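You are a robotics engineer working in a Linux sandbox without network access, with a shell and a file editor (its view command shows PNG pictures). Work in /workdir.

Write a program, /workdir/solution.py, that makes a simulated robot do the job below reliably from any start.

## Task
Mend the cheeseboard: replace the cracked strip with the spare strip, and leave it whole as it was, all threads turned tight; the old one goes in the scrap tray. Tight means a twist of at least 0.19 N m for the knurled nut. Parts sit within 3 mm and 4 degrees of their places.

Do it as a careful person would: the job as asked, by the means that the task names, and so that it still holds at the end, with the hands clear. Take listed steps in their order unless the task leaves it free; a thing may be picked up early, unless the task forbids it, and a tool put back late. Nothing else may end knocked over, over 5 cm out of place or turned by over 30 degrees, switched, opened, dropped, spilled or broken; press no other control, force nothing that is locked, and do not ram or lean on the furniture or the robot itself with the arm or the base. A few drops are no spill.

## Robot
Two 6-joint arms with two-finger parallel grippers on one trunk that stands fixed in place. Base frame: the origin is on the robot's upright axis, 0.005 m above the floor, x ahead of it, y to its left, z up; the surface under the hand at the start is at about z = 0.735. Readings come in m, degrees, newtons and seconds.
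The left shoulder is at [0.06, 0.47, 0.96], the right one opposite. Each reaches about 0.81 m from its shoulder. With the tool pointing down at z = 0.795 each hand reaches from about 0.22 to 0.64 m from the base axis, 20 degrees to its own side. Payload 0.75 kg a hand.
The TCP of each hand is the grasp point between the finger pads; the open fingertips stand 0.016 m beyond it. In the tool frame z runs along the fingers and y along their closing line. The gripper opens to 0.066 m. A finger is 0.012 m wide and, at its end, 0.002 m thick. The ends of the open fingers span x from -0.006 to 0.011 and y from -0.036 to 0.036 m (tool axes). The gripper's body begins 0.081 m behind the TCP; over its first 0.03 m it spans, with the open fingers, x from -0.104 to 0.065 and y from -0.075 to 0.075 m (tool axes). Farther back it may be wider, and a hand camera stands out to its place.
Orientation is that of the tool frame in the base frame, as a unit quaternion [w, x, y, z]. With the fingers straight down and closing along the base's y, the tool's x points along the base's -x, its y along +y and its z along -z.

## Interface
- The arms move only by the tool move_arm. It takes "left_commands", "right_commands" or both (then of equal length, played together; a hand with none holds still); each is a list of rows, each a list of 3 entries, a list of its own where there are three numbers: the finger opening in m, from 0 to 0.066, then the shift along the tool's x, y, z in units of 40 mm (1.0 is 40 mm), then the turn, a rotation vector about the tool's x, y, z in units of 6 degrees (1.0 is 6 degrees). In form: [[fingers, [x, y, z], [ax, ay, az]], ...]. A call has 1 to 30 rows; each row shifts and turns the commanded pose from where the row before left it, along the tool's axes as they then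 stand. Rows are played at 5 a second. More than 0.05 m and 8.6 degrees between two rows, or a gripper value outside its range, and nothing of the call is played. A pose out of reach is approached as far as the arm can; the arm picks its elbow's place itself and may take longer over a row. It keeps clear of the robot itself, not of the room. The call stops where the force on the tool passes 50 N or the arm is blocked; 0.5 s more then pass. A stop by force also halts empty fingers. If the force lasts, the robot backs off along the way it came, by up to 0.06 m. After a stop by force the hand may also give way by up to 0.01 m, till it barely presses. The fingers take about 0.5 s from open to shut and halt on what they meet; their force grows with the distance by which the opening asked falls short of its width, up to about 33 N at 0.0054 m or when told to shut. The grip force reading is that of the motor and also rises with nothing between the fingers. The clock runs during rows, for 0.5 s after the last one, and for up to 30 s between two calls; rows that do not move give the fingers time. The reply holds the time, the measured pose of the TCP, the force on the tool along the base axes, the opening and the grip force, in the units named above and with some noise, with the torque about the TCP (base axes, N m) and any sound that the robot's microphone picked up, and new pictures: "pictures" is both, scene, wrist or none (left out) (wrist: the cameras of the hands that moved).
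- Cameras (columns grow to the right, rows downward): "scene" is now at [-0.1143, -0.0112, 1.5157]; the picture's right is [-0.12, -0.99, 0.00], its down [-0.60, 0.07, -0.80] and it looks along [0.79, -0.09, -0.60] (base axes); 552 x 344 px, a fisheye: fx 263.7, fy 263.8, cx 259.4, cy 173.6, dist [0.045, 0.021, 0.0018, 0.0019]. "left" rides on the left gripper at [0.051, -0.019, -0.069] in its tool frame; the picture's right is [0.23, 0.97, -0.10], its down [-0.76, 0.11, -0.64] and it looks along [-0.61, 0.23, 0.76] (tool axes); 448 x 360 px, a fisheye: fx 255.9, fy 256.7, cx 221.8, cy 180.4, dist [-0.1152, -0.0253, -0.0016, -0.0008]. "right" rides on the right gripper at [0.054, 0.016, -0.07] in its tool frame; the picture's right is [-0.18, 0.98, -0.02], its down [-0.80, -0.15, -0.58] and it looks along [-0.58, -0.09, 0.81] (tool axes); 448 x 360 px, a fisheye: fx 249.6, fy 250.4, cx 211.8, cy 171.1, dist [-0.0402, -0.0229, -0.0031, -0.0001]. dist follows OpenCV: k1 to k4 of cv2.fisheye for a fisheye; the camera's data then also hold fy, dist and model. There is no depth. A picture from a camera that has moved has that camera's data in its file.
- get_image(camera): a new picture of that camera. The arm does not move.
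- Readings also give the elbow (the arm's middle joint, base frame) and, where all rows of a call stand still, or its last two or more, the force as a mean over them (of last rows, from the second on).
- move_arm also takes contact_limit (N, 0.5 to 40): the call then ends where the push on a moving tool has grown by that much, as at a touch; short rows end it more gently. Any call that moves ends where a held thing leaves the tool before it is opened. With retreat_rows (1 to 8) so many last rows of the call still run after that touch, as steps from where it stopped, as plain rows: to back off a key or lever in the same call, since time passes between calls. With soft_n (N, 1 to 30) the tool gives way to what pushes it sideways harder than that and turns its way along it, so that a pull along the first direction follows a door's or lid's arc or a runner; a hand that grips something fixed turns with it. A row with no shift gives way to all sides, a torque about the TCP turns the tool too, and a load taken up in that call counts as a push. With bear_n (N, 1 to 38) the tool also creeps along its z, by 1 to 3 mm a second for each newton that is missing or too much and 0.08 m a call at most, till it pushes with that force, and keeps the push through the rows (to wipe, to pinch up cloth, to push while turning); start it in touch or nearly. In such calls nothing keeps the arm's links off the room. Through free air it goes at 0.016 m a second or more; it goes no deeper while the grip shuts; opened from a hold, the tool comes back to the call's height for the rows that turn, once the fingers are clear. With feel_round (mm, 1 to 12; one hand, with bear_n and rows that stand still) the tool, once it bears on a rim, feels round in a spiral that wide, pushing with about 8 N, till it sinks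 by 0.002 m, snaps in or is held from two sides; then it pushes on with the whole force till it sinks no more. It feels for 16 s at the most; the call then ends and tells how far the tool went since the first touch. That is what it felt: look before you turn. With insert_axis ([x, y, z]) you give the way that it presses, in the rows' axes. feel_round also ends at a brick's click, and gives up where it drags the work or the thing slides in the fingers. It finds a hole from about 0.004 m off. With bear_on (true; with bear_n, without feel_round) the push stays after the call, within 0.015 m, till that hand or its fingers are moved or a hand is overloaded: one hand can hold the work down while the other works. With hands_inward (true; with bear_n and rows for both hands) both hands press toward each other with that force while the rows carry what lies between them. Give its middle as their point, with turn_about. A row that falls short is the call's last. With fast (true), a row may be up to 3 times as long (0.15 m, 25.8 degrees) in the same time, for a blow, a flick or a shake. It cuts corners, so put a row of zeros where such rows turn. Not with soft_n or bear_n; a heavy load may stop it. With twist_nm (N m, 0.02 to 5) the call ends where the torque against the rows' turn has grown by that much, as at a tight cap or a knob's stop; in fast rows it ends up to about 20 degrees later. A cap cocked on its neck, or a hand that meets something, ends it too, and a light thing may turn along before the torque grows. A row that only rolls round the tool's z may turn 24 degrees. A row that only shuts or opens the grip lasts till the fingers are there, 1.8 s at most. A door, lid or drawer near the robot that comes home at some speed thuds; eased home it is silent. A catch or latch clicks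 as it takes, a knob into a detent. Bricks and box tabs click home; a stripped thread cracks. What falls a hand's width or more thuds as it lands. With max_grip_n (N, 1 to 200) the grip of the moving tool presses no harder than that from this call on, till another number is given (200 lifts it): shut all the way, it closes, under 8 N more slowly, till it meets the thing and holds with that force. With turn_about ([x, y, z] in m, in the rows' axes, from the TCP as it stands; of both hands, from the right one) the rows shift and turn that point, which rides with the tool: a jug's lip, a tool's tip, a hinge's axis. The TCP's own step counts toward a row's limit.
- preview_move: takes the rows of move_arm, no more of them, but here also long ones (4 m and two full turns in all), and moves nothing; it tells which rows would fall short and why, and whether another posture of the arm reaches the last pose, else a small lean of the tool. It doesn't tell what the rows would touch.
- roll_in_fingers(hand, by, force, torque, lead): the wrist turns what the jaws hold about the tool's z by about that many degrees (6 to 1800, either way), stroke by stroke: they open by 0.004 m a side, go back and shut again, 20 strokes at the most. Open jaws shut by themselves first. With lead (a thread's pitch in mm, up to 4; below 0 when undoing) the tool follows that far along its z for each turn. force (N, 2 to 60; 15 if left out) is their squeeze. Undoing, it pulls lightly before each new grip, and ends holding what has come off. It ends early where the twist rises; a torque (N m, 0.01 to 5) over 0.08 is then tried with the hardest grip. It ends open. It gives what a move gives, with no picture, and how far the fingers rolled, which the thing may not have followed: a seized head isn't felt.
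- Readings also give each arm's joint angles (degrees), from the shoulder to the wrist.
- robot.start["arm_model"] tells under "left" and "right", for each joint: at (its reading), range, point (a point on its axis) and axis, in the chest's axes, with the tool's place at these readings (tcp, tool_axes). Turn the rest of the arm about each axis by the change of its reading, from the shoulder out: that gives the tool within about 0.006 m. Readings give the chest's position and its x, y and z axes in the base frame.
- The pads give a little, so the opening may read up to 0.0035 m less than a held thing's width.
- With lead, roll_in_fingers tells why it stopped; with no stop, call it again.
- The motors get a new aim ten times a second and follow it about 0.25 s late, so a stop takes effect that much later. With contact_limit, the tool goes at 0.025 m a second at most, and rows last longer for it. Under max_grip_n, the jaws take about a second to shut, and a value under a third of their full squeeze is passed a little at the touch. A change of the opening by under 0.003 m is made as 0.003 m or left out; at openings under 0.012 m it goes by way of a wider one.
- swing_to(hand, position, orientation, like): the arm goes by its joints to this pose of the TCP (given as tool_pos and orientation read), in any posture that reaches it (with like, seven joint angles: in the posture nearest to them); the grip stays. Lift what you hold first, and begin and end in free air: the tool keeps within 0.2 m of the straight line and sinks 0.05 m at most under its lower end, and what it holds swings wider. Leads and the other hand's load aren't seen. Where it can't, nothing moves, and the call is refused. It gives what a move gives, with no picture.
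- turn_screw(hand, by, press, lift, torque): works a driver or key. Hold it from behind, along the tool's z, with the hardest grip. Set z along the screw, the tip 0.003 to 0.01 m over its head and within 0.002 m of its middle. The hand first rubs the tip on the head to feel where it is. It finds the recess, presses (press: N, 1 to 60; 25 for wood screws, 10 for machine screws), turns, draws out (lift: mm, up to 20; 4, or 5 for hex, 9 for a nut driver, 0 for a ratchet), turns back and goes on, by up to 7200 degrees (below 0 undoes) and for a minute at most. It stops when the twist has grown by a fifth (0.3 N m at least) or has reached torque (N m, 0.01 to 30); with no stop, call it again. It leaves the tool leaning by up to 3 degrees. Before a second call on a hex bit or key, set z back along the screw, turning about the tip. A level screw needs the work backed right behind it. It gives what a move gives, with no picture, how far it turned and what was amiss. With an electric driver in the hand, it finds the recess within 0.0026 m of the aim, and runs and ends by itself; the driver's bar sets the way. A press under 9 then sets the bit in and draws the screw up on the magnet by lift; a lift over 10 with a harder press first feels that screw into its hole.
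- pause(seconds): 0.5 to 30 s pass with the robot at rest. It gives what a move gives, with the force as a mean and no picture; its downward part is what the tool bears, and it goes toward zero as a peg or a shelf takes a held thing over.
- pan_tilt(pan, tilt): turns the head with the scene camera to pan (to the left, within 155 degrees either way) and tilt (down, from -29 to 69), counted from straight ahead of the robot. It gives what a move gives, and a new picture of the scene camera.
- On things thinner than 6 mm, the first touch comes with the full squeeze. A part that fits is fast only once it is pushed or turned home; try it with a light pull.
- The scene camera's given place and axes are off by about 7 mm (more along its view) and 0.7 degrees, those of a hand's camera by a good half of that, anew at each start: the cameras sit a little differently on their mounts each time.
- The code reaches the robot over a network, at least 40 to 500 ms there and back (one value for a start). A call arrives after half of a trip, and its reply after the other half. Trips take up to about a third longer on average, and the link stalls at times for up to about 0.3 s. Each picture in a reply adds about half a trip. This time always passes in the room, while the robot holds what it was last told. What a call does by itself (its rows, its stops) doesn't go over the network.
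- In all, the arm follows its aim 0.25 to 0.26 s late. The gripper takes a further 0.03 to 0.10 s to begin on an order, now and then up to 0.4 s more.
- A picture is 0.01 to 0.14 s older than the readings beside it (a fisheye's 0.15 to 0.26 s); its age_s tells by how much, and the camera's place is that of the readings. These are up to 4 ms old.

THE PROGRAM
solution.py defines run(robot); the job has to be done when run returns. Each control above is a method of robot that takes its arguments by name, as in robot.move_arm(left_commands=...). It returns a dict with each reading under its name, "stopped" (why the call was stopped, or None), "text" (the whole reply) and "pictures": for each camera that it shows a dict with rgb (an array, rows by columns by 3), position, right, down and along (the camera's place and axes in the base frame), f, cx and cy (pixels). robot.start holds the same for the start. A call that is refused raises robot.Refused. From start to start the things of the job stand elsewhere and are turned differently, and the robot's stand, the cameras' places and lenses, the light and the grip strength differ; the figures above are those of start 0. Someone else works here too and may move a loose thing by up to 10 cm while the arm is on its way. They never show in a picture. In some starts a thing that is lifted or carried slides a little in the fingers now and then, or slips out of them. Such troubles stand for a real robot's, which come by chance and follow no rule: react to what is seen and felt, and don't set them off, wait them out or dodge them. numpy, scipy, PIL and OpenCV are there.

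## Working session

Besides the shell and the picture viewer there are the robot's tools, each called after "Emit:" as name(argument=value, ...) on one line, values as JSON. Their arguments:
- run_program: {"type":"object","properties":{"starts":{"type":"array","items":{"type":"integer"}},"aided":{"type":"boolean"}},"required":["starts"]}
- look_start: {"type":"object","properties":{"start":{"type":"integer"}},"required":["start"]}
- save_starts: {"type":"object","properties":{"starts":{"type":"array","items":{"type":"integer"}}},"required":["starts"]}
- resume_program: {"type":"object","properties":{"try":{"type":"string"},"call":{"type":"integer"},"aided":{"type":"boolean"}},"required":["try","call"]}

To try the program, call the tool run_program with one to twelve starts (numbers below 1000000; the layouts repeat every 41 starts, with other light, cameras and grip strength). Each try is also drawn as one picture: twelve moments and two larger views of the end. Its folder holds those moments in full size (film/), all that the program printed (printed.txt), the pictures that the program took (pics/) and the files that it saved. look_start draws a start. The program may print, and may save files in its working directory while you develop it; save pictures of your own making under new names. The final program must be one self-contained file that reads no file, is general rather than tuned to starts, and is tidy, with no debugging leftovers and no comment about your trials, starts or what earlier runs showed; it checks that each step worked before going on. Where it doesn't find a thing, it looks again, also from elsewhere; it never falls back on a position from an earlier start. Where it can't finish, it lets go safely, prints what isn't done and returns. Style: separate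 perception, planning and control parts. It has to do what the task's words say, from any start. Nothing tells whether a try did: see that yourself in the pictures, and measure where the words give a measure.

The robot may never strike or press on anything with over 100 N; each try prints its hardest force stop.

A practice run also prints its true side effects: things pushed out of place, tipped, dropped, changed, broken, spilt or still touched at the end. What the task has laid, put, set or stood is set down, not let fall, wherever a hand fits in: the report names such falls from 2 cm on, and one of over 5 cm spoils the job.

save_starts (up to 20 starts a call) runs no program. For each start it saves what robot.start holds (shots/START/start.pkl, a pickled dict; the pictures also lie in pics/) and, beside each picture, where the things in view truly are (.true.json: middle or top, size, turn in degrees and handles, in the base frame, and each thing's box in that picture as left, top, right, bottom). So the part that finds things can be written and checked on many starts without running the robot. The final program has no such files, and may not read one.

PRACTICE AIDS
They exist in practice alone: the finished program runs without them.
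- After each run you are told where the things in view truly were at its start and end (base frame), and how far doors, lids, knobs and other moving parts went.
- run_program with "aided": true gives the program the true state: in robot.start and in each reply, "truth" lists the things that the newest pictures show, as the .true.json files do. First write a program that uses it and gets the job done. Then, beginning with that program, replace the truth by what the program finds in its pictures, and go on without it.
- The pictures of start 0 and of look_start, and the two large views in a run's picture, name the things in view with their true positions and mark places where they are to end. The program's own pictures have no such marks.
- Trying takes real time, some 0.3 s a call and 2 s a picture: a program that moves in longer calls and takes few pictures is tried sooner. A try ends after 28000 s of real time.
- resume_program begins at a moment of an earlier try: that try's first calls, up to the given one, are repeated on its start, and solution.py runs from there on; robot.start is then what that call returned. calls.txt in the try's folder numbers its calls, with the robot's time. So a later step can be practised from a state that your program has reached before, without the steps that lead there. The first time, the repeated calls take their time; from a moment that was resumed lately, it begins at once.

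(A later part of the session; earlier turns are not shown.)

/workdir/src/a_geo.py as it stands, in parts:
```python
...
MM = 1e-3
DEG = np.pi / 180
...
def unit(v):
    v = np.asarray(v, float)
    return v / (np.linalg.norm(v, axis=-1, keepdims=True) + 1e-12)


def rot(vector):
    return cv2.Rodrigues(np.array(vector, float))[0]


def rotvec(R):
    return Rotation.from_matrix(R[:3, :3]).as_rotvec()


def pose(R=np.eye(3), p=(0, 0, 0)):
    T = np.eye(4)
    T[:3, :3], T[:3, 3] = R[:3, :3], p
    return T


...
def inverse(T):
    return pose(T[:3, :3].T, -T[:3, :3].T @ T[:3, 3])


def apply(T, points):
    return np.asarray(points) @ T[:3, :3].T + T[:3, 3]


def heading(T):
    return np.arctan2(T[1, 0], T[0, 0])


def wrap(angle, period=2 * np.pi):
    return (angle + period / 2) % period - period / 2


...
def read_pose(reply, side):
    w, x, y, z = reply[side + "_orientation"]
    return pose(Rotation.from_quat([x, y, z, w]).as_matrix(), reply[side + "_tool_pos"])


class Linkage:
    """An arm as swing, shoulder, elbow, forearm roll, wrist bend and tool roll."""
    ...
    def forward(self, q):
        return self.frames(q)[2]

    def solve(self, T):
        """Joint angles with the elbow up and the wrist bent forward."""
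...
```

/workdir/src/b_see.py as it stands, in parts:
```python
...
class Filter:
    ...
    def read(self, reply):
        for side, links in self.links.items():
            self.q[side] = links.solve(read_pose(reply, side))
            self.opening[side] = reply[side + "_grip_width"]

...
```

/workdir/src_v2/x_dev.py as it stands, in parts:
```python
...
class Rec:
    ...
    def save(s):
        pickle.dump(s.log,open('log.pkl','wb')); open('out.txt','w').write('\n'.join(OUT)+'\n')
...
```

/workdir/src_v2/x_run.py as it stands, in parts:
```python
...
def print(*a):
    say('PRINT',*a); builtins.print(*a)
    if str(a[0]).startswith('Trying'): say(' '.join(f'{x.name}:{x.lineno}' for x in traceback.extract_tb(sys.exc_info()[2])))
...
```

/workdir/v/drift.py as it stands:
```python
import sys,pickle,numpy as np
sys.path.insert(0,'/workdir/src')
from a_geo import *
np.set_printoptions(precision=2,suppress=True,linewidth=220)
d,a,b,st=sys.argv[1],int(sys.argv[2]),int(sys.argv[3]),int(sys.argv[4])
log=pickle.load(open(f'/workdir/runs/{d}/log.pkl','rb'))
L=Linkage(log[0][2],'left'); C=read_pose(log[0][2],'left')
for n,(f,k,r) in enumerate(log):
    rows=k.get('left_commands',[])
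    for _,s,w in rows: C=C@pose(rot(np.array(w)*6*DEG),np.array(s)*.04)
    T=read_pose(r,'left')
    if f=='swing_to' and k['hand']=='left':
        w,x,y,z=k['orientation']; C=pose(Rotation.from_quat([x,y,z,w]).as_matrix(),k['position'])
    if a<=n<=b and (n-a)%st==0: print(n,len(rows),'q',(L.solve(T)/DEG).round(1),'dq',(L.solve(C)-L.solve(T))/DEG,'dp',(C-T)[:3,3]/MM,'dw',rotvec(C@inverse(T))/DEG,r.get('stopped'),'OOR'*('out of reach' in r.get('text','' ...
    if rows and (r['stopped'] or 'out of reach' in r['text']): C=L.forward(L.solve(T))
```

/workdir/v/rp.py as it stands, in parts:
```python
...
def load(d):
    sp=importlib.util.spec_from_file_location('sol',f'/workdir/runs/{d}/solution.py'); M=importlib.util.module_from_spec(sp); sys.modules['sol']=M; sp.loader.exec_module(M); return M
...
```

```bash
cd /workdir; cat > v/tw.py <<'E'
import sys,pickle,numpy as np
sys.path.insert(0,'/workdir/src')
from a_geo import *
np.set_printoptions(precision=1,suppress=True,linewidth=220)
d,a,b=sys.argv[1],int(sys.argv[2]),int(sys.argv[3])
log=pickle.load(open(f'/workdir/runs/{d}/log.pkl','rb'))
for n in range(a,b+1):
    f,k,r=log[n]; s='left'; T=read_pose(r,s); rows=k.get(s+'_commands',[])
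    print(n,f[:2],len(rows),'F'*('fast' in k),'pinch',apply(T,[.0055,0,.015])*1000,'az %.1f tilt %.1f'%(heading(T)/DEG,np.degrees(np.arccos(-T[2,2]))),r[s+'_wrist_force'],r[s+'_ft_torque'],'w',round(r[s+'_grip_width']*1000,1),r[s+'_grip_force'],'STOP'*bool(r['stopped']),*[(t['centre'],t['yaw']) for t in r.get('truth',[]) if t['name'] in ('rod strip',) and r.get('pictures')])
E
python3 v/tw.py 027_start61 486 514; python3 v/tw.py 027_start9 462 470;
```

```text
486 mo 8  pinch [439.4 105.7 931. ] az -54.2 tilt 2.5 [1.6, -2.1, 3.6] [0.11, 0.19, 0.0] w 40.1 0.0 
487 mo 8  pinch [438.  103.8 930.7] az -54.4 tilt 2.3 [1.3, -2.4, 3.3] [0.09, 0.19, -0.01] w 40.1 0.1 
488 mo 1  pinch [438.4 104.1 930.6] az -54.5 tilt 2.5 [0.0, -1.7, 3.4] [0.25, -0.01, 0.0] w 23.2 31.2 
489 mo 30  pinch [437.2 108.1 930.2] az 81.7 tilt 2.4 [11.0, -9.7, 1.1] [0.25, 0.0, 0.06] w 23.2 31.3 
490 mo 17  pinch [438.  107.  929.9] az 35.0 tilt 2.3 [-5.8, 6.2, -1.0] [-0.32, -0.05, -0.19] w 23.0 31.0 STOP
491 mo 1  pinch [438.  107.1 932.7] az 35.9 tilt 2.4 [-7.9, 7.7, -4.1] [-0.1, -0.17, 0.02] w 40.1 0.1 
492 sw 0  pinch [439.  106.3 933.9] az 35.9 tilt 2.4 [-5.7, 6.3, -0.7] [0.15, 0.11, -0.02] w 40.1 0.0 
493 mo 11 F pinch [434.8 102.3 923.4] az 154.9 tilt 2.7 [-5.3, 4.7, -0.5] [-0.23, -0.16, -0.62] w 40.0 10.0 
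494 mo 1  pinch [434.7 102.3 923.4] az 154.9 tilt 2.7 [-6.7, 3.4, 0.1] [-0.21, -0.18, -0.63] w 40.0 9.8  ([0.458, 0.037, 0.842], -72.0)
495 mo 9  pinch [437.6 105.9 927.3] az 159.1 tilt 2.3 [2.8, -3.1, 3.5] [0.12, 0.19, 0.0] w 39.8 0.0 
496 mo 8  pinch [436.2 105.5 930.3] az 157.9 tilt 2.6 [1.5, -1.7, 3.5] [0.09, 0.18, 0.0] w 39.8 0.1 
497 mo 1  pinch [436.2 103.6 929.4] az 157.6 tilt 2.8 [7.6, -7.5, 9.3] [0.35, 0.23, -0.07] w 22.7 31.1 
498 mo 1  pinch [437.4 105.3 929. ] az 157.9 tilt 2.8 [0.3, 0.1, 1.3] [-0.13, -0.11, 0.0] w 39.6 0.1 
499 mo 4  pinch [433.8 105.6 930. ] az 169.5 tilt 2.3 [6.8, -7.1, -1.1] [-0.14, -0.13, -0.04] w 39.6 0.0 
500 mo 4  pinch [435.7 103.4 928.4] az 157.5 tilt 2.8 [-8.6, 8.6, -3.0] [-0.06, -0.17, 0.03] w 39.6 0.0 
501 mo 1  pinch [435.4 102.6 928.5] az 157.5 tilt 2.9 [-2.7, 2.3, -0.5] [0.23, -0.01, -0.01] w 22.1 30.8 
502 mo 3  pinch [434.3 104.8 929.1] az 152.3 tilt 2.8 [8.0, -10.1, 0.1] [-0.23, -0.23, 0.28] w 21.8 31.0 
503 mo 3  pinch [434.5 105.8 929.6] az 146.4 tilt 2.8 [6.5, -8.4, -0.9] [0.1, 0.15, 0.2] w 21.6 30.6 
504 mo 3  pinch [434.4 105.2 929.7] az 140.6 tilt 2.6 [-7.6, 6.6, 0.3] [-0.19, -0.29, 0.33] w 21.4 31.2 
505 mo 3  pinch [433.7 105.9 929.9] az 135.2 tilt 2.7 [2.3, -5.6, -1.5] [-0.33, -0.37, 0.42] w 21.4 31.5 
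506 mo 4  pinch [433.9 106.2 930.1] az 127.9 tilt 2.8 [4.6, -8.1, 0.4] [0.03, 0.15, 0.13] w 21.1 31.1 
507 mo 3  pinch [435.6 104.2 929.2] az 121.7 tilt 2.8 [-0.5, -1.2, 0.0] [-0.06, -0.05, -0.02] w 0.0 24.1 STOP
508 mo 1  pinch [436.7 105.6 929.3] az 121.9 tilt 2.6 [-2.3, 3.2, -1.6] [-0.06, 0.02, 0.0] w 39.8 0.1 
509 sw 0  pinch [437.2 105.9 929.4] az 121.9 tilt 2.6 [5.3, -4.4, 1.8] [0.13, 0.17, 0.02] w 39.8 0.0 
510 mo 2  pinch [434.3 106.4 937.3] az 122.1 tilt 2.7 [-0.8, 0.6, -4.2] [-0.11, -0.16, 0.03] w 40.0 0.0 
511 mo 0  pinch [434.2 106.4 937.3] az 122.1 tilt 2.7 [-0.5, 1.0, -3.0] [-0.11, -0.18, 0.03] w 40.0 0.1 
512 sw 0  pinch [434.4 106.6 936.9] az 122.1 tilt 2.5 [6.5, -5.5, 1.8] [0.03, 0.0, 0.0] w 40.0 0.0 
513 mo 26  pinch [439.4 105.4 956.7] az -54.4 tilt 2.2 [1.9, -1.4, 2.6] [0.16, 0.06, -0.04] w 40.0 0.1 
514 mo 1  pinch [439.7 105.4 956.7] az -54.2 tilt 2.2 [1.4, -2.1, 2.5] [0.17, 0.11, -0.02] w 40.0 0.0  ([0.456, 0.039, 0.841], -70.0)
462 mo 3  pinch [366.1 163.1 947.1] az 148.9 tilt 1.1 [7.5, -9.9, 0.6] [0.18, -0.28, 0.25] w 24.8 32.8 
463 mo 3  pinch [367.6 162.6 947. ] az 143.3 tilt 1.4 [1.4, -5.1, -5.2] [-0.07, -0.06, 0.31] w 24.8 32.6 
464 mo 3  pinch [367.6 162.9 947. ] az 137.6 tilt 1.4 [-4.9, 0.8, -0.5] [-0.12, -0.22, 0.35] w 24.8 33.0 
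465 mo 3  pinch [367.6 163.3 947.1] az 131.8 tilt 1.3 [-3.6, -0.6, -0.1] [-0.01, -0.14, 0.42] w 24.8 33.2 
466 mo 3  pinch [367.6 162.9 947.2] az 125.3 tilt 1.3 [-3.9, -0.3, -0.4] [-0.15, -0.23, 0.26] w 24.8 33.1 
467 mo 3  pinch [367.8 163.4 947.7] az 119.1 tilt 1.4 [6.7, -9.6, 0.4] [-0.1, -0.07, 0.23] w 24.1 32.7 
468 mo 3  pinch [367.4 162.2 947.8] az 113.2 tilt 1.7 [2.6, -6.8, 6.0] [0.09, -0.07, 0.31] w 23.8 32.8 
469 mo 3  pinch [365.4 161.  946.8] az 106.0 tilt 1.5 [-0.6, -2.3, -0.8] [0.03, -0.03, 0.02] w 0.0 25.6 STOP
470 mo 1  pinch [364.2 159.5 946.9] az 105.8 tilt 1.8 [-0.3, -3.6, 0.4] [0.09, 0.16, -0.04] w 39.9 0.1 
```

```bash
cd /workdir; python3 v/drift.py 027_start61 476 514 1 | sed 's/  */ /g' | cut -c1-150; python3 - <<'E'
import pickle,sys,numpy as np
sys.path.insert(0,'/workdir/src')
from a_geo import *
np.set_printoptions(precision=2,suppress=True,linewidth=220)
log=pickle.load(open('/workdir/runs/027_start61/log.pkl','rb'))
L=Linkage(log[0][2],'left')
k=log[492][1]; print(log[492][2]['clock']-log[491][2]['clock'],log[493][2]['clock']-log[492][2]['clock']); w,x,y,z=k['orientation']; C=pose(Rotation.from_quat([x,y,z,w]).as_matrix(),k['position'])
print(L.solve(C)/DEG)
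for _,s,w in log[493][1]['left_commands']:
    C=C@pose(rot(np.array(w)*6*DEG),np.array(s)*.04); print(L.solve(C)/DEG,apply(C,[.0055,0,.015])*1000)
E
```

```text
476 25 q [ -43.1 45.3 49.9 -2.6 83.7 -168.6] dq [-0.12 -1.82 -0.48 -0.05 -0.32 -0.13] dp [ 1.34 -3.01 19.24] dw [-1.83 -1.88 0.03] None 
477 1 q [ -43.1 45.3 49.9 -2.6 83.7 -168.6] dq [-0.12 -1.82 -0.48 -0.05 -0.32 -0.13] dp [ 1.34 -3.01 19.24] dw [-1.83 -1.88 0.03] None 
478 8 q [ -42.8 45.4 50.2 -2.3 83.6 -168.3] dq [ 0.08 0.63 -0.9 0.1 -0.15 0.2 ] dp [ 3.65 -1.86 -1.02] dw [-0.21 -0.38 -0.12] None 
479 8 q [ -42.8 45.3 50.2 -2.2 83.5 -167.9] dq [ 0.07 0.91 -1.35 -0.07 0.21 -0.1 ] dp [ 3.48 -2.75 -1.17] dw [-0.21 -0.12 0.17] None 
480 1 q [ -42.8 45.3 50.3 -2.2 83.5 -167.8] dq [ 0.07 0.91 -1.36 -0.07 0.22 -0.21] dp [ 3.48 -2.75 -1.07] dw [-0.21 -0.12 0.27] None 
481 30 q [-43.6 47. 47.4 -2.2 84.8 54.8] dq [-0.04 -1.57 -1.12 -0.12 0.08 0.52] dp [ 2.39 -3.34 20.47] dw [-1.89 -1.83 -0.55] None 
482 17 q [-43.1 45.7 49.8 -2.5 83.9 167.4] dq [ 0.06 -1.6 -1.05 -0.27 -0.14 0.22] dp [ 3.17 -3.44 20.3 ] dw [-2.1 -1.87 -0.13] None 
483 1 q [-43. 45.6 49.7 -2.7 83.9 167.5] dq [ 0.02 -1.53 -1. -0.06 -0.17 0.04] dp [ 3.27 -3.14 19.3 ] dw [-1.88 -1.93 -0.01] None 
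484 25 q [ -43. 45.6 49.5 -2.9 84. -168.3] dq [-0.13 -1.48 -0.86 0.03 -0.18 -0.25] dp [ 2.19 -3.5 18.12] dw [-1.7 -1.85 0.13] None 
485 1 q [ -43. 45.6 49.5 -2.9 84. -168.4] dq [-0.13 -1.48 -0.87 0.03 -0.18 -0.15] dp [ 2.19 -3.5 18.12] dw [-1.7 -1.85 0.03] None 
486 8 q [ -42.7 46. 49.3 -2.5 84.2 -168.2] dq [-0.06 0.77 -0.76 0.26 -0.45 0.04] dp [ 3.47 -2.68 -3.04] dw [-0.11 -0.5 -0.1 ] None 
487 8 q [ -43.1 45.8 49.6 -2.2 83.8 -168.5] dq [ 0.17 0.89 -0.98 -0.06 -0.24 0.28] dp [ 4.2 -2.07 -2.91] dw [-0.27 -0.21 -0.09] None 
488 1 q [ -42.9 45.8 49.7 -2.4 83.7 -168.2] dq [ 0.02 0.91 -1.05 0.16 -0.14 -0.01] dp [ 3.7 -2.47 -2.81] dw [-0.07 -0.31 0.01] None 
489 30 q [-43.4 47. 47.6 -2.2 84.5 55.1] dq [-0.25 -1.31 -1.23 -0.07 -0.04 0.42] dp [ 1.77 -5.19 18.67] dw [-1.82 -1.84 -0.66] None 
490 17 q [-43.5 46.4 48.7 -2.1 84.2 101.6] dq [ 0.56 -2.02 0.07 -0.6 -0.8 66.2 ] dp [ 4.14 0.33 18.31] dw [ -2.16 -5.16 -65.47] stopped in row 7 (left
491 1 q [-43.5 46.4 48.2 -2.2 84.7 100.8] dq [-0.04 0.01 0.52 0.09 -0.57 0.8 ] dp [-0.1 0. -2.8] dw [ 0.03 -0.12 -0.83] None 
492 0 q [-43.5 46.4 47.9 -2.1 84.7 100.8] dq [-0.02 -0.32 -1.12 -0.23 0.07 0.07] dp [ 2.24 -3.52 8.88] dw [-1.1 -0.84 -0.08] None 
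493 11 q [-43.1 49. 45.4 -2.7 85.5 -17.9] dq [ 0.29 -0.41 0.03 0.08 0.02 -2.56] dp [2. 2.15 3.63] dw [-0.11 -0.22 2.84] None 
494 1 q [-43.2 48.9 45.5 -2.7 85.4 -17.9] dq [ 0.29 -0.39 -0.01 0.08 0.04 -2.55] dp [2.1 2.15 3.63] dw [-0.11 -0.22 2.84] None 
495 9 q [-42.8 48.1 46.3 -2.2 84.8 -21.8] dq [ 0.09 -0.5 0.14 0.1 -0.31 0.07] dp [1.29 0.39 3.89] dw [-0.38 -0.56 0.03] None 
496 8 q [-42.9 47.7 46.3 -2.4 85. -20.6] dq [ 0.05 -0.47 0.37 0.15 -0.44 -0.06] dp [0.85 0.58 2.44] dw [-0.26 -0.5 0.12] None 
497 1 q [-43. 47.7 46.5 -2.4 84.4 -20.5] dq [ 0.2 -0.46 0.16 0.17 0.16 -0.16] dp [0.85 2.48 3.34] dw [ 0.03 -0.2 0.34] None 
498 1 q [-42.8 47.7 46.6 -2.5 84.5 -20.4] dq [-0.05 -0.48 0.12 0.23 0.12 -0.19] dp [-0.35 0.78 3.74] dw [ 0.01 -0.32 0.12] None 
499 4 q [-43. 47.4 47. -2.2 85. -32.4] dq [ 0.19 -2.65 0.06 -0.02 0.06 -0.25] dp [ 0.98 1.42 24.07] dw [-1.75 -1.83 0.45] None 
500 4 q [-43. 47.8 46.5 -2.5 84.5 -20.3] dq [-0.11 -0.56 -0.49 -0.18 -0.06 0.11] dp [ 0.47 -2.7 7.86] dw [-0.89 -0.69 -0.21] None 
501 1 q [-43.1 47.9 46.3 -2.7 84.7 -20.3] dq [-0.09 -0.68 -0.27 -0.02 -0.2 0.13] dp [ 0.77 -1.9 7.76] dw [-0.8 -0.83 -0.21] None 
502 3 q [-43. 47.6 46.6 -2.7 84.9 -15.1] dq [ 0.24 -2.92 0.26 0.41 0.42 0.97] dp [ 0.82 4.16 25.4 ] dw [-1.23 -1.98 -0.77] None 
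503 3 q [-43. 47.5 46.9 -2.6 84.8 -9.2] dq [ 0.23 -2.73 -0.79 0.35 0.54 0.97] dp [ 3.08 1.65 29.34] dw [-1.78 -2.48 -0.78] None 
504 3 q [-43.2 47.6 46.5 -2.5 85. -3.6] dq [-0.05 -0.51 -0.49 0.23 0.33 1.32] dp [ 0.86 -0.27 7.26] dw [-0.31 -0.71 -1.39] None 
505 3 q [-43.2 47.6 46.6 -2.6 85.2 1.8] dq [ 0.3 -2.86 0.3 0.31 0.1 1.89] dp [ 1.68 3.67 24.63] dw [-1.47 -2.11 -1.61] None 
506 4 q [-43.2 47.5 46.7 -2.7 85.1 9.1] dq [ 0.26 -2.74 0.17 0.38 -0.3 0.55] dp [ 2.98 2.37 24.26] dw [-1.68 -2.39 -0.3 ] None 
507 3 q [-43.4 47.5 46.8 -2.5 84.3 15.2] dq [ 0.43 -0.45 0.17 0.22 0.43 0.47] dp [1.74 4.78 3.19] dw [ 0.26 -0.06 -0.08] stopped in row 3 (left hand):
508 1 q [-43.3 47.4 47. -2.3 84.2 15.1] dq [-0.09 0.11 -0.17 -0.25 0.12 0.08] dp [-1. -1.4 -0.1] dw [-0.15 0.21 -0.16] None 
509 0 q [-43.2 47.5 46.9 -2.3 84.3 15.1] dq [-0.02 -1.72 -0.06 -0.05 0.03 -0.15] dp [ 0. -0.52 16.2 ] dw [-1.23 -1.24 0.12] None 
510 2 q [-43.3 47.1 46. -2.5 85.9 14.8] dq [-0.12 -2.69 -0.9 0.17 0.09 0.06] dp [ 1.54 -2.12 29.61] dw [-2.28 -2.66 -0.19] None 
511 0 q [-43.3 47.1 46. -2.5 85.9 14.8] dq [-0.11 -2.67 -0.94 0.17 0.11 0.07] dp [ 1.64 -2.12 29.61] dw [-2.28 -2.66 -0.19] None 
512 0 q [-43.3 47.1 46.1 -2.4 85.9 14.7] dq [ 0.05 -1.71 -0.16 -0.16 0.1 -0.07] dp [ 0.11 -0.25 16.59] dw [-1.33 -1.17 0.12] None 
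513 26 q [ -42.9 45.7 44.8 -2.1 88.9 -168.4] dq [ 0.12 -0.59 -0.52 -0.16 0.23 -0.03] dp [ 0.95 -0.23 8.17] dw [-0.72 -0.53 0.14] None 
514 1 q [ -42.9 45.7 44.8 -2.1 88.9 -168.6] dq [ 0.1 -0.63 -0.46 -0.16 0.21 0.11] dp [ 0.75 -0.23 8.17] dw [-0.72 -0.54 -0.01] None 
0.8000000000001819 2.699999999999818
[-43.54  46.04  46.82  -2.37  84.73 100.84]
[-43.36  47.52  47.25  -2.62  84.05  87.18] [441.19 103.98 926.9 ]
[-43.36  47.74  46.07  -2.62  84.74  73.67] [441.74 103.18 931.08]
[-43.33  47.95  45.69  -2.62  84.92  60.18] [441.23 103.27 931.08]
[-43.29  48.14  45.35  -2.25  85.09  46.71] [441.68 104.28 931.06]
[-43.22  48.31  45.06  -2.25  85.24  33.26] [441.21 104.18 931.09]
[-43.14  48.44  44.83  -2.25  85.36  19.83] [440.8  103.99 931.12]
[-43.05  48.52  44.69  -2.25  85.44   6.41] [440.48 103.71 931.17]
[-42.96  48.55  44.63  -2.62  85.48  -7.01] [439.31 102.35 931.28]
[-42.91  48.55  44.63  -2.63  85.49 -13.72] [439.24 102.11 931.31]
[-42.87  48.55  44.63  -2.63  85.49 -18.41] [439.24 101.91 931.34]
[-42.86  48.55  45.47  -2.64  85.49 -20.42] [436.74 104.14 926.99]
```

```bash
cd /workdir; cat > v/drift4.py <<'E'
import sys,pickle,numpy as np,glob
sys.path.insert(0,'/workdir/src')
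from a_geo import *
np.set_printoptions(precision=2,suppress=True,linewidth=220)
def lead(L,q,way):
    loads=L.loads(q); sag=np.array([0,.09,.3,0,.05,0])+np.array([0,.151,0,.6,.54,0])*loads
    return (way*np.array([.17,.47+.073*abs(loads[1]),.4,.17,.25,.17])-sag)*DEG
out=[]
for i,f_ in enumerate(sorted(glob.glob('/workdir/runs/027*/log.pkl'))):
    log=pickle.load(open(f_,'rb')); L=Linkage(log[0][2],'left'); C=None
    for n,(f,k,r) in enumerate(log):
        if f=='swing_to' and k['hand']=='left':
            w,x,y,z=k['orientation']; C=pose(Rotation.from_quat([x,y,z,w]).as_matrix(),k['position']); F=np.zeros((4,3)); n0=n; nr=0
        rows=k.get('left_commands',[])
        if not rows or C is None: continue
        Cs=[]
        for _,s,w in rows:
            s=np.array(s)*.04; w=np.array(w)*6*DEG; R=C[:3,:3]
            F[int('fast' in k)]+=R@np.cross(w,s); F[2]+=R@np.cross(w,np.cross(w,s)); F[3]+=R@s*(w@w); nr+=1
            C=C@pose(rot(w),s); Cs.append(C)
        if r['stopped'] or 'out of reach' in r['text']: C=None; continue
        if len(rows) in(8,9) and not np.any(rows[-7][1]) and not np.any(rows[-7][2]):
            way=np.where(L.solve(Cs[-1])-L.solve(Cs[-7])>0,1,-1); T=read_pose(r,'left'); q=L.solve(T)
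            Ct=L.forward(q+lead(L,q,way))
            out.append(np.r_[i,n,n-n0,nr,(Ct-C)[:3,3]/MM,rotvec(Ct@inverse(C))/DEG,F.ravel()/MM])
    del log
o=np.array(out); np.save('/workdir/v/drift4.npy',o)
X=o[:,10:].reshape(-1,4,3).transpose(0,2,1).reshape(-1,4); y=o[:,4:7].ravel(); c=np.linalg.lstsq(X,y,rcond=None)[0]; print(c,y.std(),(y-X@c).std())
for row in o[o[:,0]==2][::3]: print(row[1:4].astype(int),row[4:7],row[7:10],row[10:13],row[13:16])
E
python3 v/drift4.py
```

```text
[-0.   -0.01  0.35  0.15] 2.933493122542611 2.919389966223567
[ 46  13 118] [1.21 0.56 0.37] [-0.1   0.04 -0.15] [ 7.54 -0.06  2.58] [-0.43  0.59  0.2 ]
[103  14 122] [1.14 0.04 2.3 ] [-0.29 -0.16  0.31] [-45.96   6.31   6.88] [0. 0. 0.]
[111  22 185] [0.5  0.04 2.48] [-0.1  -0.19  0.12] [-48.35   8.27   6.71] [0. 0. 0.]
[252   5  41] [ 0.67  0.12 -0.55] [0.05 0.04 0.1 ] [-6.28  4.4   0.08] [0. 0. 0.]
[327   4  40] [ 0.57  0.56 -1.78] [0.02 0.14 0.08] [-3.57  2.76  0.02] [0. 0. 0.]
[345   6  28] [ 0.94  0.4  -0.75] [0.03 0.08 0.3 ] [-5.    4.06 -0.11] [0. 0. 0.]
[376   4  39] [1.1  1.71 1.05] [ 0.19 -0.27  0.12] [-3.06  2.61 -0.13] [0. 0. 0.]
[407   6  45] [ 1.14  0.05 -1.  ] [ 0.26  0.01 -0.2 ] [-3.59  1.97  0.11] [0. 0. 0.]
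[454  23 215] [0.25 1.24 1.92] [-0.12 -0.28 -0.16] [30.26  9.05  1.22] [-2.35  2.14 -0.08]
[463  32 314] [0.19 1.77 2.71] [-0.12 -0.33 -0.09] [24.18 18.3   1.91] [-2.8   2.92 -0.17]
[478  47 488] [-1.68  2.86  3.86] [-0.07 -0.15  0.12] [17.65 26.93  2.55] [-3.8   4.11 -0.33]
[487  56 587] [-2.22  3.07  5.79] [-0.01 -0.33  0.09] [10.89 36.34  3.39] [-4.51  5.02 -0.36]
[560   4  47] [ 1.06  0.32 -0.74] [-0.04  0.09 -0.13] [15.69  2.89  1.04] [0. 0. 0.]
[566  10  74] [ 1.24  0.44 -1.5 ] [ 0.08 -0.05  0.25] [10.81  8.75  1.02] [0. 0. 0.]
[694   3  12] [0.62 0.11 0.81] [-0.04  0.01 -0.26] [-1.16  2.12  0.09] [0. 0. 0.]
```

```bash
cd /workdir; python3 - <<'E'
s=open('/workdir/v/drift4.py').read()
s=s.replace("np.zeros((4,3))","np.zeros((10,3))").replace("""            F[int('fast' in k)]+=R@np.cross(w,s); F[2]+=R@np.cross(w,np.cross(w,s)); F[3]+=R@s*(w@w); nr+=1
""","""            nr+=1; v=R@s; m=np.linalg.norm(s); F[0]+=v*(m<.0003); F[1]+=v*(.0003<m<.001); F[2]+=v*(.001<m<.005); F[3]+=R@(s*(np.abs(s)<.0001))
""").replace("""        if r['stopped'] or""","""        T=read_pose(r,'left'); F[4]+=(T-C)[:3,3]; F[5]+=v; F[6]+=C[:3,0]*MM; F[7]+=C[:3,1]*MM; F[8]+=C[:3,2]*MM; F[9]+=unit(C[:3,3]-L.shoulder)*MM
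        if r['stopped'] or""")
s=s[:s.index("X=o[:,10:]")]+'''X=o[:,10:].reshape(-1,10,3).transpose(0,2,1).reshape(-1,10); y=o[:,4:7].ravel(); c=np.linalg.lstsq(X,y,rcond=None)[0]; print(c.round(4).tolist(),y.std(),(y-X@c).std())
for a,b in zip(o,o[1:]):
    if b[2]<a[2] and a[2]>30: print(a[:4].astype(int),a[4:7],a[7:10],'percall',a[4:7]/a[2],'lead',-a[22:25]/a[2])
'''
open('/workdir/v/drift5.py','w').write(s)
E
python3 v/drift5.py
```

```text
[0.1501, -0.0117, 0.0001, -0.3667, 0.0174, 0.0129, -0.072, -0.0183, -0.2191, 0.0645] 2.933493122542611 2.62681821820585
[  0 720  63 606] [ 0.01 -1.18  1.2 ] [0.02 0.11 0.02] percall [ 0.   -0.02  0.02] lead [ 1.12  0.05 21.43]
[  0 854  98 686] [ 1.65 -0.58  0.42] [-0.1   0.04 -0.06] percall [ 0.02 -0.01  0.  ] lead [ 0.53 -1.25 11.5 ]
[  1  71  38 375] [ 1.4  -0.98  0.41] [ 0.05 -0.16  0.01] percall [ 0.04 -0.03  0.01] lead [-0.23  0.71 19.74]
[  1 210 123 816] [ 1.5  -0.74 -2.41] [0.36 0.21 0.11] percall [ 0.01 -0.01 -0.02] lead [ 0.63 -1.08 13.14]
[  1 630 100 724] [ 0.09 -0.81  0.22] [ 0.24 -0.24 -0.13] percall [ 0.   -0.01  0.  ] lead [ 1.16 -0.71 12.44]
[  2 487  56 587] [-2.22  3.07  5.79] [-0.01 -0.33  0.09] percall [-0.04  0.05  0.1 ] lead [ 1.25 -1.3  14.27]
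[  2 587  31 182] [0.64 1.23 1.16] [ 0.09 -0.1   0.13] percall [0.02 0.04 0.04] lead [ 1.28 -0.74 21.88]
[  3 228 140 899] [-1.16  0.64  1.84] [-0.02 -0.06 -0.01] percall [-0.01  0.    0.01] lead [ 1.38 -1.05 12.55]
[  3 545  63 628] [-0.49 -0.22 -0.22] [-0.25 -0.11 -0.22] percall [-0.01 -0.   -0.  ] lead [ 0.23 -0.09 15.3 ]
[  3 694 116 741] [ 0.96  0.98 -0.43] [-0.27  0.03  0.05] percall [ 0.01  0.01 -0.  ] lead [ 0.6  -1.35 12.82]
[  4 432  38 377] [-0.7   1.08  1.41] [-0.18 -0.32 -0.06] percall [-0.02  0.03  0.04] lead [ 0.5  -0.23 14.17]
[  4 562  86 692] [-0.12 -2.22 -0.96] [-0.01 -0.1   0.03] percall [-0.   -0.03 -0.01] lead [ 1.22 -0.16 14.89]
[  5 422  62 638] [1.79 0.79 9.19] [-0.11 -0.14 -0.1 ] percall [0.03 0.01 0.15] lead [ 0.22 -0.5   6.44]
[  5 515  55 549] [1.14 0.51 4.6 ] [ 0.06 -0.05  0.05] percall [0.02 0.01 0.08] lead [-0.55 -0.54 14.43]
[  6 466  46 487] [ 0.14 -0.59 -1.12] [-0.07 -0.28  0.27] percall [ 0.   -0.01 -0.02] lead [ 0.72 -0.18 15.09]
[  7 448  49 530] [3.23 1.83 6.91] [-0.12  0.04 -0.19] percall [0.07 0.04 0.14] lead [-0.86 -0.53 11.16]
[  7 591  74 623] [-1.76 -1.47  4.4 ] [0.13 0.07 0.16] percall [-0.02 -0.02  0.06] lead [ 1.21  0.64 10.7 ]
```

```bash
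cd /workdir; cat > v/drift6.py <<'E'
import sys,pickle,numpy as np,glob,os
sys.path.insert(0,'/workdir/src')
from a_geo import *
np.set_printoptions(precision=2,suppress=True,linewidth=220)
def jac(L,q):
    T=L.forward(q); J=[]
    for e in np.eye(6):
        U=L.forward(q+1e-6*e); J.append(np.r_[(U-T)[:3,3],rotvec(U@inverse(T))]/1e-6)
    return np.array(J).T
if not os.path.exists('/workdir/v/drift6.pkl'):
  out=[]
  for i,f_ in enumerate(sorted(glob.glob('/workdir/runs/027*/log.pkl'))):
    log=pickle.load(open(f_,'rb')); L=Linkage(log[0][2],'left'); C=None
    for n,(f,k,r) in enumerate(log):
        if f=='swing_to' and k['hand']=='left':
            w,x,y,z=k['orientation']; C=pose(Rotation.from_quat([x,y,z,w]).as_matrix(),k['position']); n0=n
        rows=k.get('left_commands',[])
        if C is None: continue
        for _,s,w in rows: C=C@pose(rot(np.array(w)*6*DEG),np.array(s)*.04)
        if r['stopped'] or 'out of reach' in r['text']: C=None; continue
        q=L.solve(read_pose(r,'left')); J=jac(L,q)
        out.append(dict(i=i,n=n,age=n-n0,rows=len(rows),opt=[a for a in k if 'comm' not in a],q=q,J=J,dq=wrap(L.solve(C)-q),tau=J.T@np.r_[r['left_wrist_force'],r['left_ft_torque']],ld=L.loads(q),w=r['left_grip_width']))
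    del log
  pickle.dump(out,open('/workdir/v/drift6.pkl','wb'))
out=pickle.load(open('/workdir/v/drift6.pkl','rb'))
for i in range(8):
    o=[e for e in out if e['i']==i]; s=[e for e in o if 0<e['age']<8 and e['w']>.03]
    dq,tau,ld=(np.array([e[k] for e in s]) for k in('dq','tau','ld')); cs=[]; sd=[]
    for j in range(6):
        X=np.c_[dq[:,j]/DEG,ld[:,j],1+0*ld[:,j]]; c=np.linalg.lstsq(X,tau[:,j],rcond=None)[0]; cs.append(c); sd.append((tau[:,j]-X@c).std()/abs(c[0]))
    cs=np.array(cs); print(i,'K',cs[:,0],'ld',cs[:,1],'c',cs[:,2],'sd',np.array(sd))
    if i==int(sys.argv[1]):
        for e in o:
            if int(sys.argv[2])<=e['n']<=int(sys.argv[3]):
                d=(e['tau']-cs[:,1]*e['ld']-cs[:,2])/cs[:,0]-e['dq']/DEG
                print('   ',e['n'],e['rows'],e['opt'][:1],round(e['w']*1000),round(e['q'][5]/DEG),d[:3].round(1))
E
python3 v/drift6.py 2 432 490
```

```text
0 K [-1.31 -0.22 -2.78 -0.24  0.45 -0.02] ld [ 0.   -0.02 -0.47 -0.17 -0.09  0.  ] c [-0.09 -0.15  0.73 -0.02  0.01  0.  ] sd [0.44 4.97 0.51 0.64 3.29 1.48]
1 K [-0.34 -0.16 -2.9  -0.1  -0.28 -0.02] ld [ 0.   -0.08 -0.32  0.2   1.11  0.  ] c [-0.03  0.18  0.37 -0.03 -0.1  -0.  ] sd [1.41 6.86 0.52 1.3  5.08 1.41]
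2 K [-1.62 -0.2  -3.59 -0.27  0.68 -0.16] ld [ 0.   -0.01 -0.57 -0.14  0.71  0.  ] c [-0.05 -0.3   1.15 -0.   -0.07  0.01] sd [0.34 5.71 0.35 0.51 2.22 0.34]
    432 26 [] 23 -169 [0.1 5.1 0.1]
    433 1 ['pictures'] 23 -169 [-0.2  3.3  0.2]
    434 8 [] 23 -168 [-0.3 27.6  0.8]
    435 1 ['pictures'] 23 -168 [-0.3 28.5  0.7]
    436 8 [] 23 -169 [0.1 8.4 0.5]
    437 1 ['pictures'] 23 -169 [0.3 8.5 0.4]
    438 5 [] 23 -169 [-0.1 33.1  1.2]
    439 30 [] 23 55 [-0.   7.5  0.6]
    440 17 [] 23 167 [-0.2 -1.8 -0.1]
    441 1 ['pictures'] 23 167 [-0.6 -2.7 -0.1]
    442 3 [] 23 168 [  0.  -23.6  -0.8]
    443 1 ['pictures'] 23 168 [  0.3 -19.7  -0.6]
    444 3 [] 23 167 [-0.  -5.8  0.1]
    445 1 [] 40 167 [0.3 2.5 0.7]
    446 25 ['fast'] 40 -168 [-0.  -0.5  0.3]
    447 1 ['pictures'] 40 -168 [-0.2 -2.2  0.2]
    448 1 [] 23 -169 [0.3 1.2 0.2]
    449 30 ['twist_nm'] 23 55 [-0.4  5.2  0.6]
    450 17 ['twist_nm'] 23 167 [-0.3  1.3  0.3]
    451 1 [] 40 167 [0.2 4.9 0.7]
    452 25 ['fast'] 40 -168 [-0.1 -0.7  0.4]
    453 1 ['pictures'] 40 -168 [ 0.1 -4.6  0.1]
    454 8 [] 40 -168 [-0.3  6.2  0.3]
    455 8 [] 40 -168 [0.1 6.3 0.1]
    456 1 [] 24 -168 [0.  3.6 0. ]
    457 30 ['twist_nm'] 23 55 [-0.   2.9  0.6]
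    458 17 ['twist_nm'] 23 167 [ 0.1 -6.1 -0.2]
    459 1 [] 40 167 [-0.1  1.3  0.8]
    460 25 ['fast'] 40 -168 [0.2 4.7 0.3]
    461 1 ['pictures'] 40 -169 [0.1 2.3 0.4]
    462 8 [] 40 -168 [-0.1  6.7  0.6]
    463 8 [] 40 -168 [-0.2  4.   0.4]
    464 1 [] 24 -168 [ 0.1 10.6  0.7]
    465 30 ['twist_nm'] 24 55 [-0.1  3.1  0.2]
    466 17 ['twist_nm'] 24 167 [ 0.1 -1.4  0.6]
    467 1 [] 40 167 [-0.2  2.6  0.9]
    468 25 ['fast'] 40 -169 [ 0.1 -2.7  0.2]
    469 1 ['pictures'] 40 -169 [ 0.1 -1.6  0.3]
    470 8 [] 40 -168 [-0.1  3.5  0.3]
    471 8 [] 40 -168 [0.1 5.9 0.1]
    472 1 [] 24 -168 [ 0.  27.1  1.6]
    473 30 ['twist_nm'] 24 55 [-0.   2.4  1. ]
    474 17 ['twist_nm'] 24 167 [0.1 4.4 1.4]
    475 1 [] 39 167 [ 0.  -6.8  0.5]
    476 25 ['fast'] 39 -169 [-0.2  2.4  0.8]
    477 1 ['pictures'] 39 -169 [0.  2.9 0.9]
    478 8 [] 39 -168 [-0.2  3.8  0.9]
    479 8 [] 39 -168 [-0.   5.8  1.4]
    480 1 [] 23 -168 [-0.1  2.2  1.2]
    481 30 ['twist_nm'] 23 55 [-0.1  0.5  1.6]
    482 17 ['twist_nm'] 23 167 [-0.  -0.8  1.4]
    483 1 [] 40 168 [-0.1  1.5  1.3]
    484 25 ['fast'] 40 -168 [-0.1  0.2  1. ]
    485 1 ['pictures'] 40 -168 [ 0.1 -1.6  0.9]
    486 8 [] 40 -168 [0.2 5.6 0.8]
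    487 8 [] 40 -168 [0.1 4.8 1. ]
    488 1 [] 23 -168 [0.3 5.1 1. ]
    489 30 ['twist_nm'] 23 55 [-0.1  2.4  1.8]
3 K [-0.37 -0.36 -2.38 -0.01  0.48 -0.03] ld [ 0.   -0.   -0.26  0.32  0.04  0.  ] c [-0.13 -0.47  0.39 -0.06  0.13  0.01] sd [ 1.3   2.54  0.56 12.25  2.64  0.97]
4 K [-0.76 -0.25 -3.94  0.02  0.64 -0.02] ld [ 0.    0.03 -0.35  0.64  3.65  0.  ] c [-0.09 -0.51  0.29 -0.04  0.1   0.  ] sd [0.54 4.63 0.29 5.67 2.17 1.16]
5 K [-0.36 -0.51 -2.48  0.01 -0.49 -0.03] ld [ 0.   -0.06 -0.14  0.61  3.52  0.  ] c [-0.04 -0.32 -0.22 -0.03 -0.3   0.01] sd [ 0.69  1.48  0.44 11.25  1.8   0.9 ]
6 K [-1.17 -0.48 -3.08 -0.04 -0.41 -0.02] ld [ 0.   -0.03 -0.47  0.22  0.03  0.  ] c [ 0.01 -0.32  0.78 -0.04 -0.07  0.01] sd [0.32 1.81 0.41 3.83 2.93 1.78]
7 K [-0.47 -0.4  -2.52 -0.06 -0.38 -0.02] ld [ 0.   -0.03 -0.18  0.45  1.31  0.  ] c [ 0.04 -0.22 -0.16 -0.01 -0.11  0.  ] sd [0.51 1.96 0.45 1.95 2.63 1.34]
```

```bash
cd /workdir; awk '/=== step 6/,/=== step 9/' runs/027_start41/out.txt | grep "PRINT\|STOP\| down\|depths\|aim\|=== step\|out of" | sed 's/  */ /g; s/stopped in row \([0-9]*\).*/row \1/' | cut -c1-120; for r in 61 78 9; do awk '/=== step 6/,/=== step 9/' runs/027_start$r/out.txt | grep -B3 depths | grep "aim\|depths" | sed 's/  */ /g' | cut -d'|' -f1 | paste - -; done
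```

```text
=== step 6 fit_strip spare call 320 t 713.10
339 aim [ 0.41 0.91 -2.41 0.49 0.91 -2.42] | F [14.2, -10.7, 1.5] [0.08, 0.18, -0.01] w 20.10
341 aim [-0.13 0.65 -1.87 0.15 0.65 -1.89] | F [15.2, -11.4, 1.2] [0.1, 0.18, -0.04] w 20.10
343 depths [ 0.23 -0.77] | F [14.6, -12.0, 3.4] [0.23, 0.11, -0.01] w 20.10
349 aim [ 0.36 1.28 0.19 -0.06 1.28 0.16] | F [15.2, -11.5, 1.2] [0.09, 0.2, -0.02] w 20.10
351 aim [-0.02 -0.79 0.11 0.14 -0.79 0.59] | F [9.1, -7.0, 0.7] [0.07, 0.17, -0.02] w 20.10
353 aim [-0.14 0.1 0.78 -0.03 0.1 0.82] | F [12.4, -9.7, 2.0] [0.11, 0.21, -0.05] w 20.10
355 depths [5.91 5.87] | F [15.5, -12.5, 1.3] [0.11, 0.16, 0.0] w 20.10
 STOP 356 row 5
357 down [-0.23 -0.93 90.36] | F [6.9, -4.3, 1.6] [0.17, 0.13, 0.0] w 20.10
 STOP 359 row 3
360 down [-0.42 -0.4 90.28] | F [-12.1, 8.7, -4.3] [-0.17, -0.11, 0.05] w 20.10
 STOP 363 row 4
364 down [-0.39 -2.29 80.56] | F [14.0, -10.8, 1.3] [0.08, 0.13, 0.05] w 20.10
 STOP 366 row 2
367 down [-0.47 -2.18 81.29] | F [-7.6, 5.4, -2.7] [-0.09, 0.0, 0.0] w 20.10
 STOP 370 row 2
371 down [-0.95 -2.66 76.02] | F [-5.9, 3.4, -4.0] [-0.16, -0.26, 0.09] w 20.10
 STOP 373 row 2
374 down [ 0.15 -2.66 68.15] | F [10.8, -9.2, 2.6] [0.15, 0.11, -0.02] w 20.10
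 STOP 376 row 2
377 down [-0.34 -2.33 61.66] | F [9.3, -7.5, 2.2] [0.06, 0.13, -0.01] w 20.10
380 down [-0.99 -0.92 6.07] | F [2.4, -2.5, 2.3] [0.08, 0.11, 0.02] w 20.10
=== step 7 fit_strip maple call 386 t 819.50
403 aim [ 0.37 1.14 -0.26 0.23 1.14 -1.04] | F [15.3, -11.4, 2.0] [0.06, 0.2, -0.06] w 20.10
405 aim [-0.1 1.49 -0.34 -0.02 1.49 -0.01] | F [15.1, -10.8, 1.9] [0.14, 0.2, -0.05] w 20.10
407 aim [ 0.46 -1.32 -0.93 0.61 -1.32 -0.58] | F [14.1, -11.3, 2.2] [0.1, 0.17, -0.02] w 20.10
409 aim [-0.33 -0.7 2.87 -0.61 -0.7 2.94] | F [-4.3, 2.6, -4.7] [-0.15, -0.08, 0.03] w 20.10
411 aim [ 0.69 0.42 -0.64 0.7 0.42 -1.01] | F [14.9, -10.7, 2.4] [0.08, 0.21, -0.02] w 20.10
413 depths [1.02 1.32] | F [13.1, -10.0, 3.1] [0.23, 0.2, -0.02] w 20.10
419 aim [ 0.52 0.79 0.16 0.27 0.79 -0.68] | F [15.3, -10.9, 1.9] [0.08, 0.18, -0.06] w 20.10
421 aim [ 1.26 -0.67 -0.16 1.27 -0.67 0.36] | F [15.0, -10.6, 2.0] [0.06, 0.18, -0.05] w 20.10
423 aim [-0.54 0.79 -0.71 -0.79 0.79 -0.71] | F [14.4, -12.5, 1.8] [0.07, 0.22, -0.02] w 20.10
425 aim [-0.61 0.85 0.16 -0.67 0.85 0.01] | F [14.1, -12.1, 2.2] [0.08, 0.17, -0.03] w 20.10
427 aim [-0.47 0.84 -0.47 -0.56 0.84 -0.42] | F [13.8, -10.1, 0.9] [0.08, 0.2, -0.09] w 20.10
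429 aim [ 0.32 0.32 -0.39 0.5 0.32 -0.18] | F [14.5, -11.1, 2.6] [0.05, 0.21, -0.05] w 20.10
431 depths [4.37 4.28] | F [13.9, -10.6, 2.1] [0.14, 0.16, 0.04] w 20.10
 STOP 432 row 1
433 down [-1.67 -0.76 68.4 ] | F [7.1, -5.1, 2.0] [0.15, 0.15, -0.02] w 20.10
 STOP 436 row 3
437 down [-2.17 -2.5 71.22] | F [-8.0, 6.1, -2.8] [-0.06, -0.09, 0.02] w 20.10
 STOP 439 row 2
440 down [-2.2 -2.46 71.72] | F [-9.7, 7.3, -4.4] [-0.14, -0.09, 0.05] w 20.10
 STOP 443 row 1
444 down [-1.66 -0.93 72.69] | F [-4.8, 4.0, -2.8] [0.01, -0.06, -0.01] w 20.10
 STOP 447 row 2
448 down [-1.21 -1.49 72.89] | F [-6.3, 4.3, -3.7] [-0.04, -0.23, 0.08] w 20.10
 STOP 451 row 1
452 down [-1.2 -1.81 80.28] | F [-11.6, 8.8, -4.6] [-0.17, -0.1, 0.0] w 20.10
 STOP 455 row 5
456 down [-0.78 0.8 64.05] | F [-11.8, 7.8, -4.8] [-0.04, -0.16, 0.03] w 20.10
 STOP 458 row 2
459 down [-0.64 0.72 61.45] | F [4.0, -2.6, 1.1] [0.03, -0.01, 0.04] w 20.10
PRINT Trying again, as the maple jams on the rods.
490 aim [ 0.88 0.23 -0.08 1.2 0.24 0.12] | F [15.4, -10.5, 2.0] [0.06, 0.19, -0.07] w 20.10
492 aim [-0.53 0.56 -0.36 -1.01 0.56 -0.05] | F [14.0, -11.3, 1.9] [0.07, 0.21, 0.01] w 20.10
494 aim [-0.51 0.65 0.77 -0.03 0.66 0.55] | F [13.8, -10.1, 2.1] [0.09, 0.19, -0.05] w 20.10
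496 aim [ 0.06 1.21 0.69 -0.39 1.21 0.38] | F [8.3, -8.1, 0.1] [0.09, 0.12, -0.02] w 20.10
498 aim [ 0.58 -0.4 0.23 0.42 -0.4 0.31] | F [12.3, -10.2, 1.3] [0.08, 0.2, -0.06] w 20.10
500 depths [1.11 0.64] | F [12.9, -9.8, 4.1] [0.05, 0.12, -0.04] w 20.10
506 aim [1.4 0.78 0.94 1.39 0.78 0.72] | F [15.3, -10.9, 2.1] [0.09, 0.2, -0.03] w 20.10
508 aim [-0.66 0.95 -0.02 -0.48 0.96 0.01] | F [15.0, -12.2, 1.4] [0.07, 0.21, -0.05] w 20.10
510 aim [-0.23 0.75 -0.61 -0.11 0.76 -0.69] | F [15.2, -11.1, 1.8] [0.07, 0.18, -0.05] w 20.10
512 aim [-0.03 0.65 -0.41 -0.02 0.65 -0.34] | F [13.2, -10.6, 0.5] [0.04, 0.2, -0.03] w 20.10
514 depths [0.74 0.54] | F [13.5, -9.3, 4.6] [0.18, 0.2, -0.05] w 20.10
520 aim [ 0.46 0.47 0.66 -0.05 0.47 0.06] | F [15.2, -11.0, 1.4] [0.07, 0.17, -0.05] w 20.10
522 aim [-0.2 1. -0.15 0.67 1.02 0.32] | F [14.7, -10.9, 2.2] [0.07, 0.22, -0.05] w 20.10
524 aim [ 1.12 -0.91 1.83 0.56 -0.92 2.41] | F [12.6, -8.8, 2.7] [0.11, 0.21, -0.02] w 20.10
526 aim [-0.17 0.83 -0.27 -0.46 0.83 -0.99] | F [14.6, -11.1, 2.4] [0.09, 0.21, -0.04] w 20.10
528 aim [ 0.38 0.22 -0.49 0.18 0.22 -0.33] | F [13.9, -11.3, 1.2] [0.09, 0.18, -0.03] w 20.10
530 depths [0.47 0.18] | F [13.2, -9.8, 3.4] [0.14, 0.2, -0.02] w 20.10
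536 aim [0.51 0.35 0.09 0.41 0.35 0.13] | F [12.3, -9.4, 1.4] [0.06, 0.16, -0.06] w 20.10
538 aim [ 0.26 0.05 -0.37 1.16 0.07 -0.33] | F [15.2, -11.1, 1.8] [0.09, 0.19, -0.02] w 20.10
540 aim [-0.19 -0.2 -0.09 -0.27 -0.2 0.16] | F [14.6, -10.4, 2.2] [0.07, 0.19, -0.01] w 20.10
542 depths [-1.31 -2.57] | F [7.7, -6.4, 2.0] [0.23, 0.15, -0.04] w 20.10
548 aim [0.3 0.46 1.15 0.01 0.46 0.1 ] | F [13.5, -9.7, 1.3] [0.06, 0.21, -0.04] w 20.10
550 depths [-1.28 -1.45] | F [13.4, -8.9, 4.6] [0.21, 0.12, -0.02] w 20.10
556 aim [0.74 0.14 0.8 0.89 0.14 0.55] | F [12.9, -9.6, 0.8] [0.15, 0.08, -0.06] w 20.10
558 aim [-0.76 -0.88 -0.48 -0.4 -0.87 0.23] | F [13.6, -11.0, 1.0] [0.04, 0.16, -0.04] w 20.10
560 aim [ 0.3 0.81 -0.06 -0.1 0.81 0.04] | F [13.4, -10.4, 0.6] [0.14, 0.13, -0.08] w 20.10
562 aim [ 0.78 0.59 -0.07 1.22 0.6 0.35] | F [14.5, -9.7, 1.7] [0.08, 0.16, -0.04] w 20.10
564 aim [-0.44 -0.62 -0.56 -0.82 -0.63 0.29] | F [15.0, -11.5, 1.6] [0.2, 0.16, -0.05] w 20.10
566 aim [0.16 0.03 0.81 0.53 0.03 0.6 ] | F [13.3, -10.2, 2.3] [0.08, 0.2, -0.05] w 20.10
568 depths [6.65 6.33] | F [14.7, -10.4, 1.3] [0.15, 0.13, -0.03] w 20.10
570 down [-0.01 -0.34 5.18] | F [3.5, -0.3, 2.0] [0.08, 0.15, -0.04] w 20.10
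=== step 8 fit_strip handle call 577 t 1127.60
594 aim [2.22 0.87 0.32 2.25 0.87 0.19] | F [15.4, -10.7, 2.1] [0.05, 0.18, -0.09] w 20.10
596 aim [ 0.16 -0.88 -0.1 0.1 -0.88 0.03] | F [15.1, -12.0, 2.5] [0.04, 0.2, -0.04] w 20.10
598 aim [-0.1 0.42 -0.32 0.36 0.43 -0.08] | F [14.8, -10.7, 2.1] [0.08, 0.2, -0.04] w 20.10
600 depths [5.07 4.51] | F [14.1, -11.1, 1.8] [0.07, 0.1, -0.01] w 20.10
 STOP 601 row 5
602 down [-0.63 -1.55 32.67] | F [7.0, -4.2, 2.5] [0.18, 0.06, -0.02] w 20.10
 STOP 604 row 2
605 down [-0.45 -2.07 33.88] | F [-12.9, 8.3, -4.6] [-0.1, -0.16, 0.07] w 20.10
 STOP 608 row 1
609 down [-0.98 -2.46 34.34] | F [-9.4, 6.4, -6.0] [-0.09, -0.19, 0.08] w 20.10
 STOP 612 row 2
613 down [-1.73 -3.62 32.15] | F [-11.2, 6.2, -6.0] [-0.07, -0.27, 0.12] w 20.10
 STOP 616 row 3
617 down [-1.49 -3.29 26.97] | F [9.4, -6.6, 1.9] [-0.17, -0.11, 0.06] w 20.10
 STOP 619 row 2
620 down [-1.6 -1.92 18.49] | F [9.0, -6.6, 1.5] [0.08, 0.18, -0.02] w 20.10
 STOP 622 row 2
623 down [-1.84 -2.06 18.46] | F [-11.7, 8.8, -5.1] [-0.16, -0.15, 0.04] w 20.10
627 down [-1.32 -2.73 5.65] | F [3.7, -2.0, 1.9] [0.11, 0.1, -0.01] w 20.10
=== step 9 fit_nut near nut call 633 t 1210.10
328 aim [ 0.01 0.56 -2.94 -0.14 0.56 -3.28] 	330 depths [ 0.05 -3.66] 
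336 aim [-0.02 -0.32 -0.05 -0.01 -0.32 0.16] 	338 depths [2.9 1.35] 
350 aim [ 0.37 -0.71 1.15 0.27 -0.71 1.44] 	352 depths [6.78 5.72] 
379 aim [-0.06 -0.4 -2. -0.3 -0.41 -1.81] 	381 depths [5.5 4.9] 
408 aim [ 0.18 0.35 0.02 0.04 0.34 -0.4 ] 	410 depths [4.4 4.32] 
311 aim [ 0.14 0.17 -3.08 -0.14 0.15 -3.4 ] 	313 depths [1.41 0.8 ] 
323 aim [-0.2 -0.04 -0.56 -0.5 -0.07 -1.17] 	325 depths [5.66 6.36] 
353 aim [-0.21 0.55 -1.17 0.27 0.59 -0.64] 	355 depths [7.42 7.09] 
385 aim [ 0.66 0.3 -0.96 0.06 0.25 -0.57] 	387 depths [6.27 5.88] 
299 aim [ 0.05 -0.32 -1.06 -0.36 -0.33 -1.4 ] 	301 depths [5.21 5.28] 
332 aim [ 0.22 -0.43 0.23 0.09 -0.44 -0.34] 	334 depths [1.68 1.77] 
344 aim [-0.1 -0.53 1.56 -0.27 -0.54 1.29] 	346 depths [7.56 7.41] 
374 aim [-0.01 0.54 0.53 -0.02 0.54 1. ] 	376 depths [6.32 6.51] 
```

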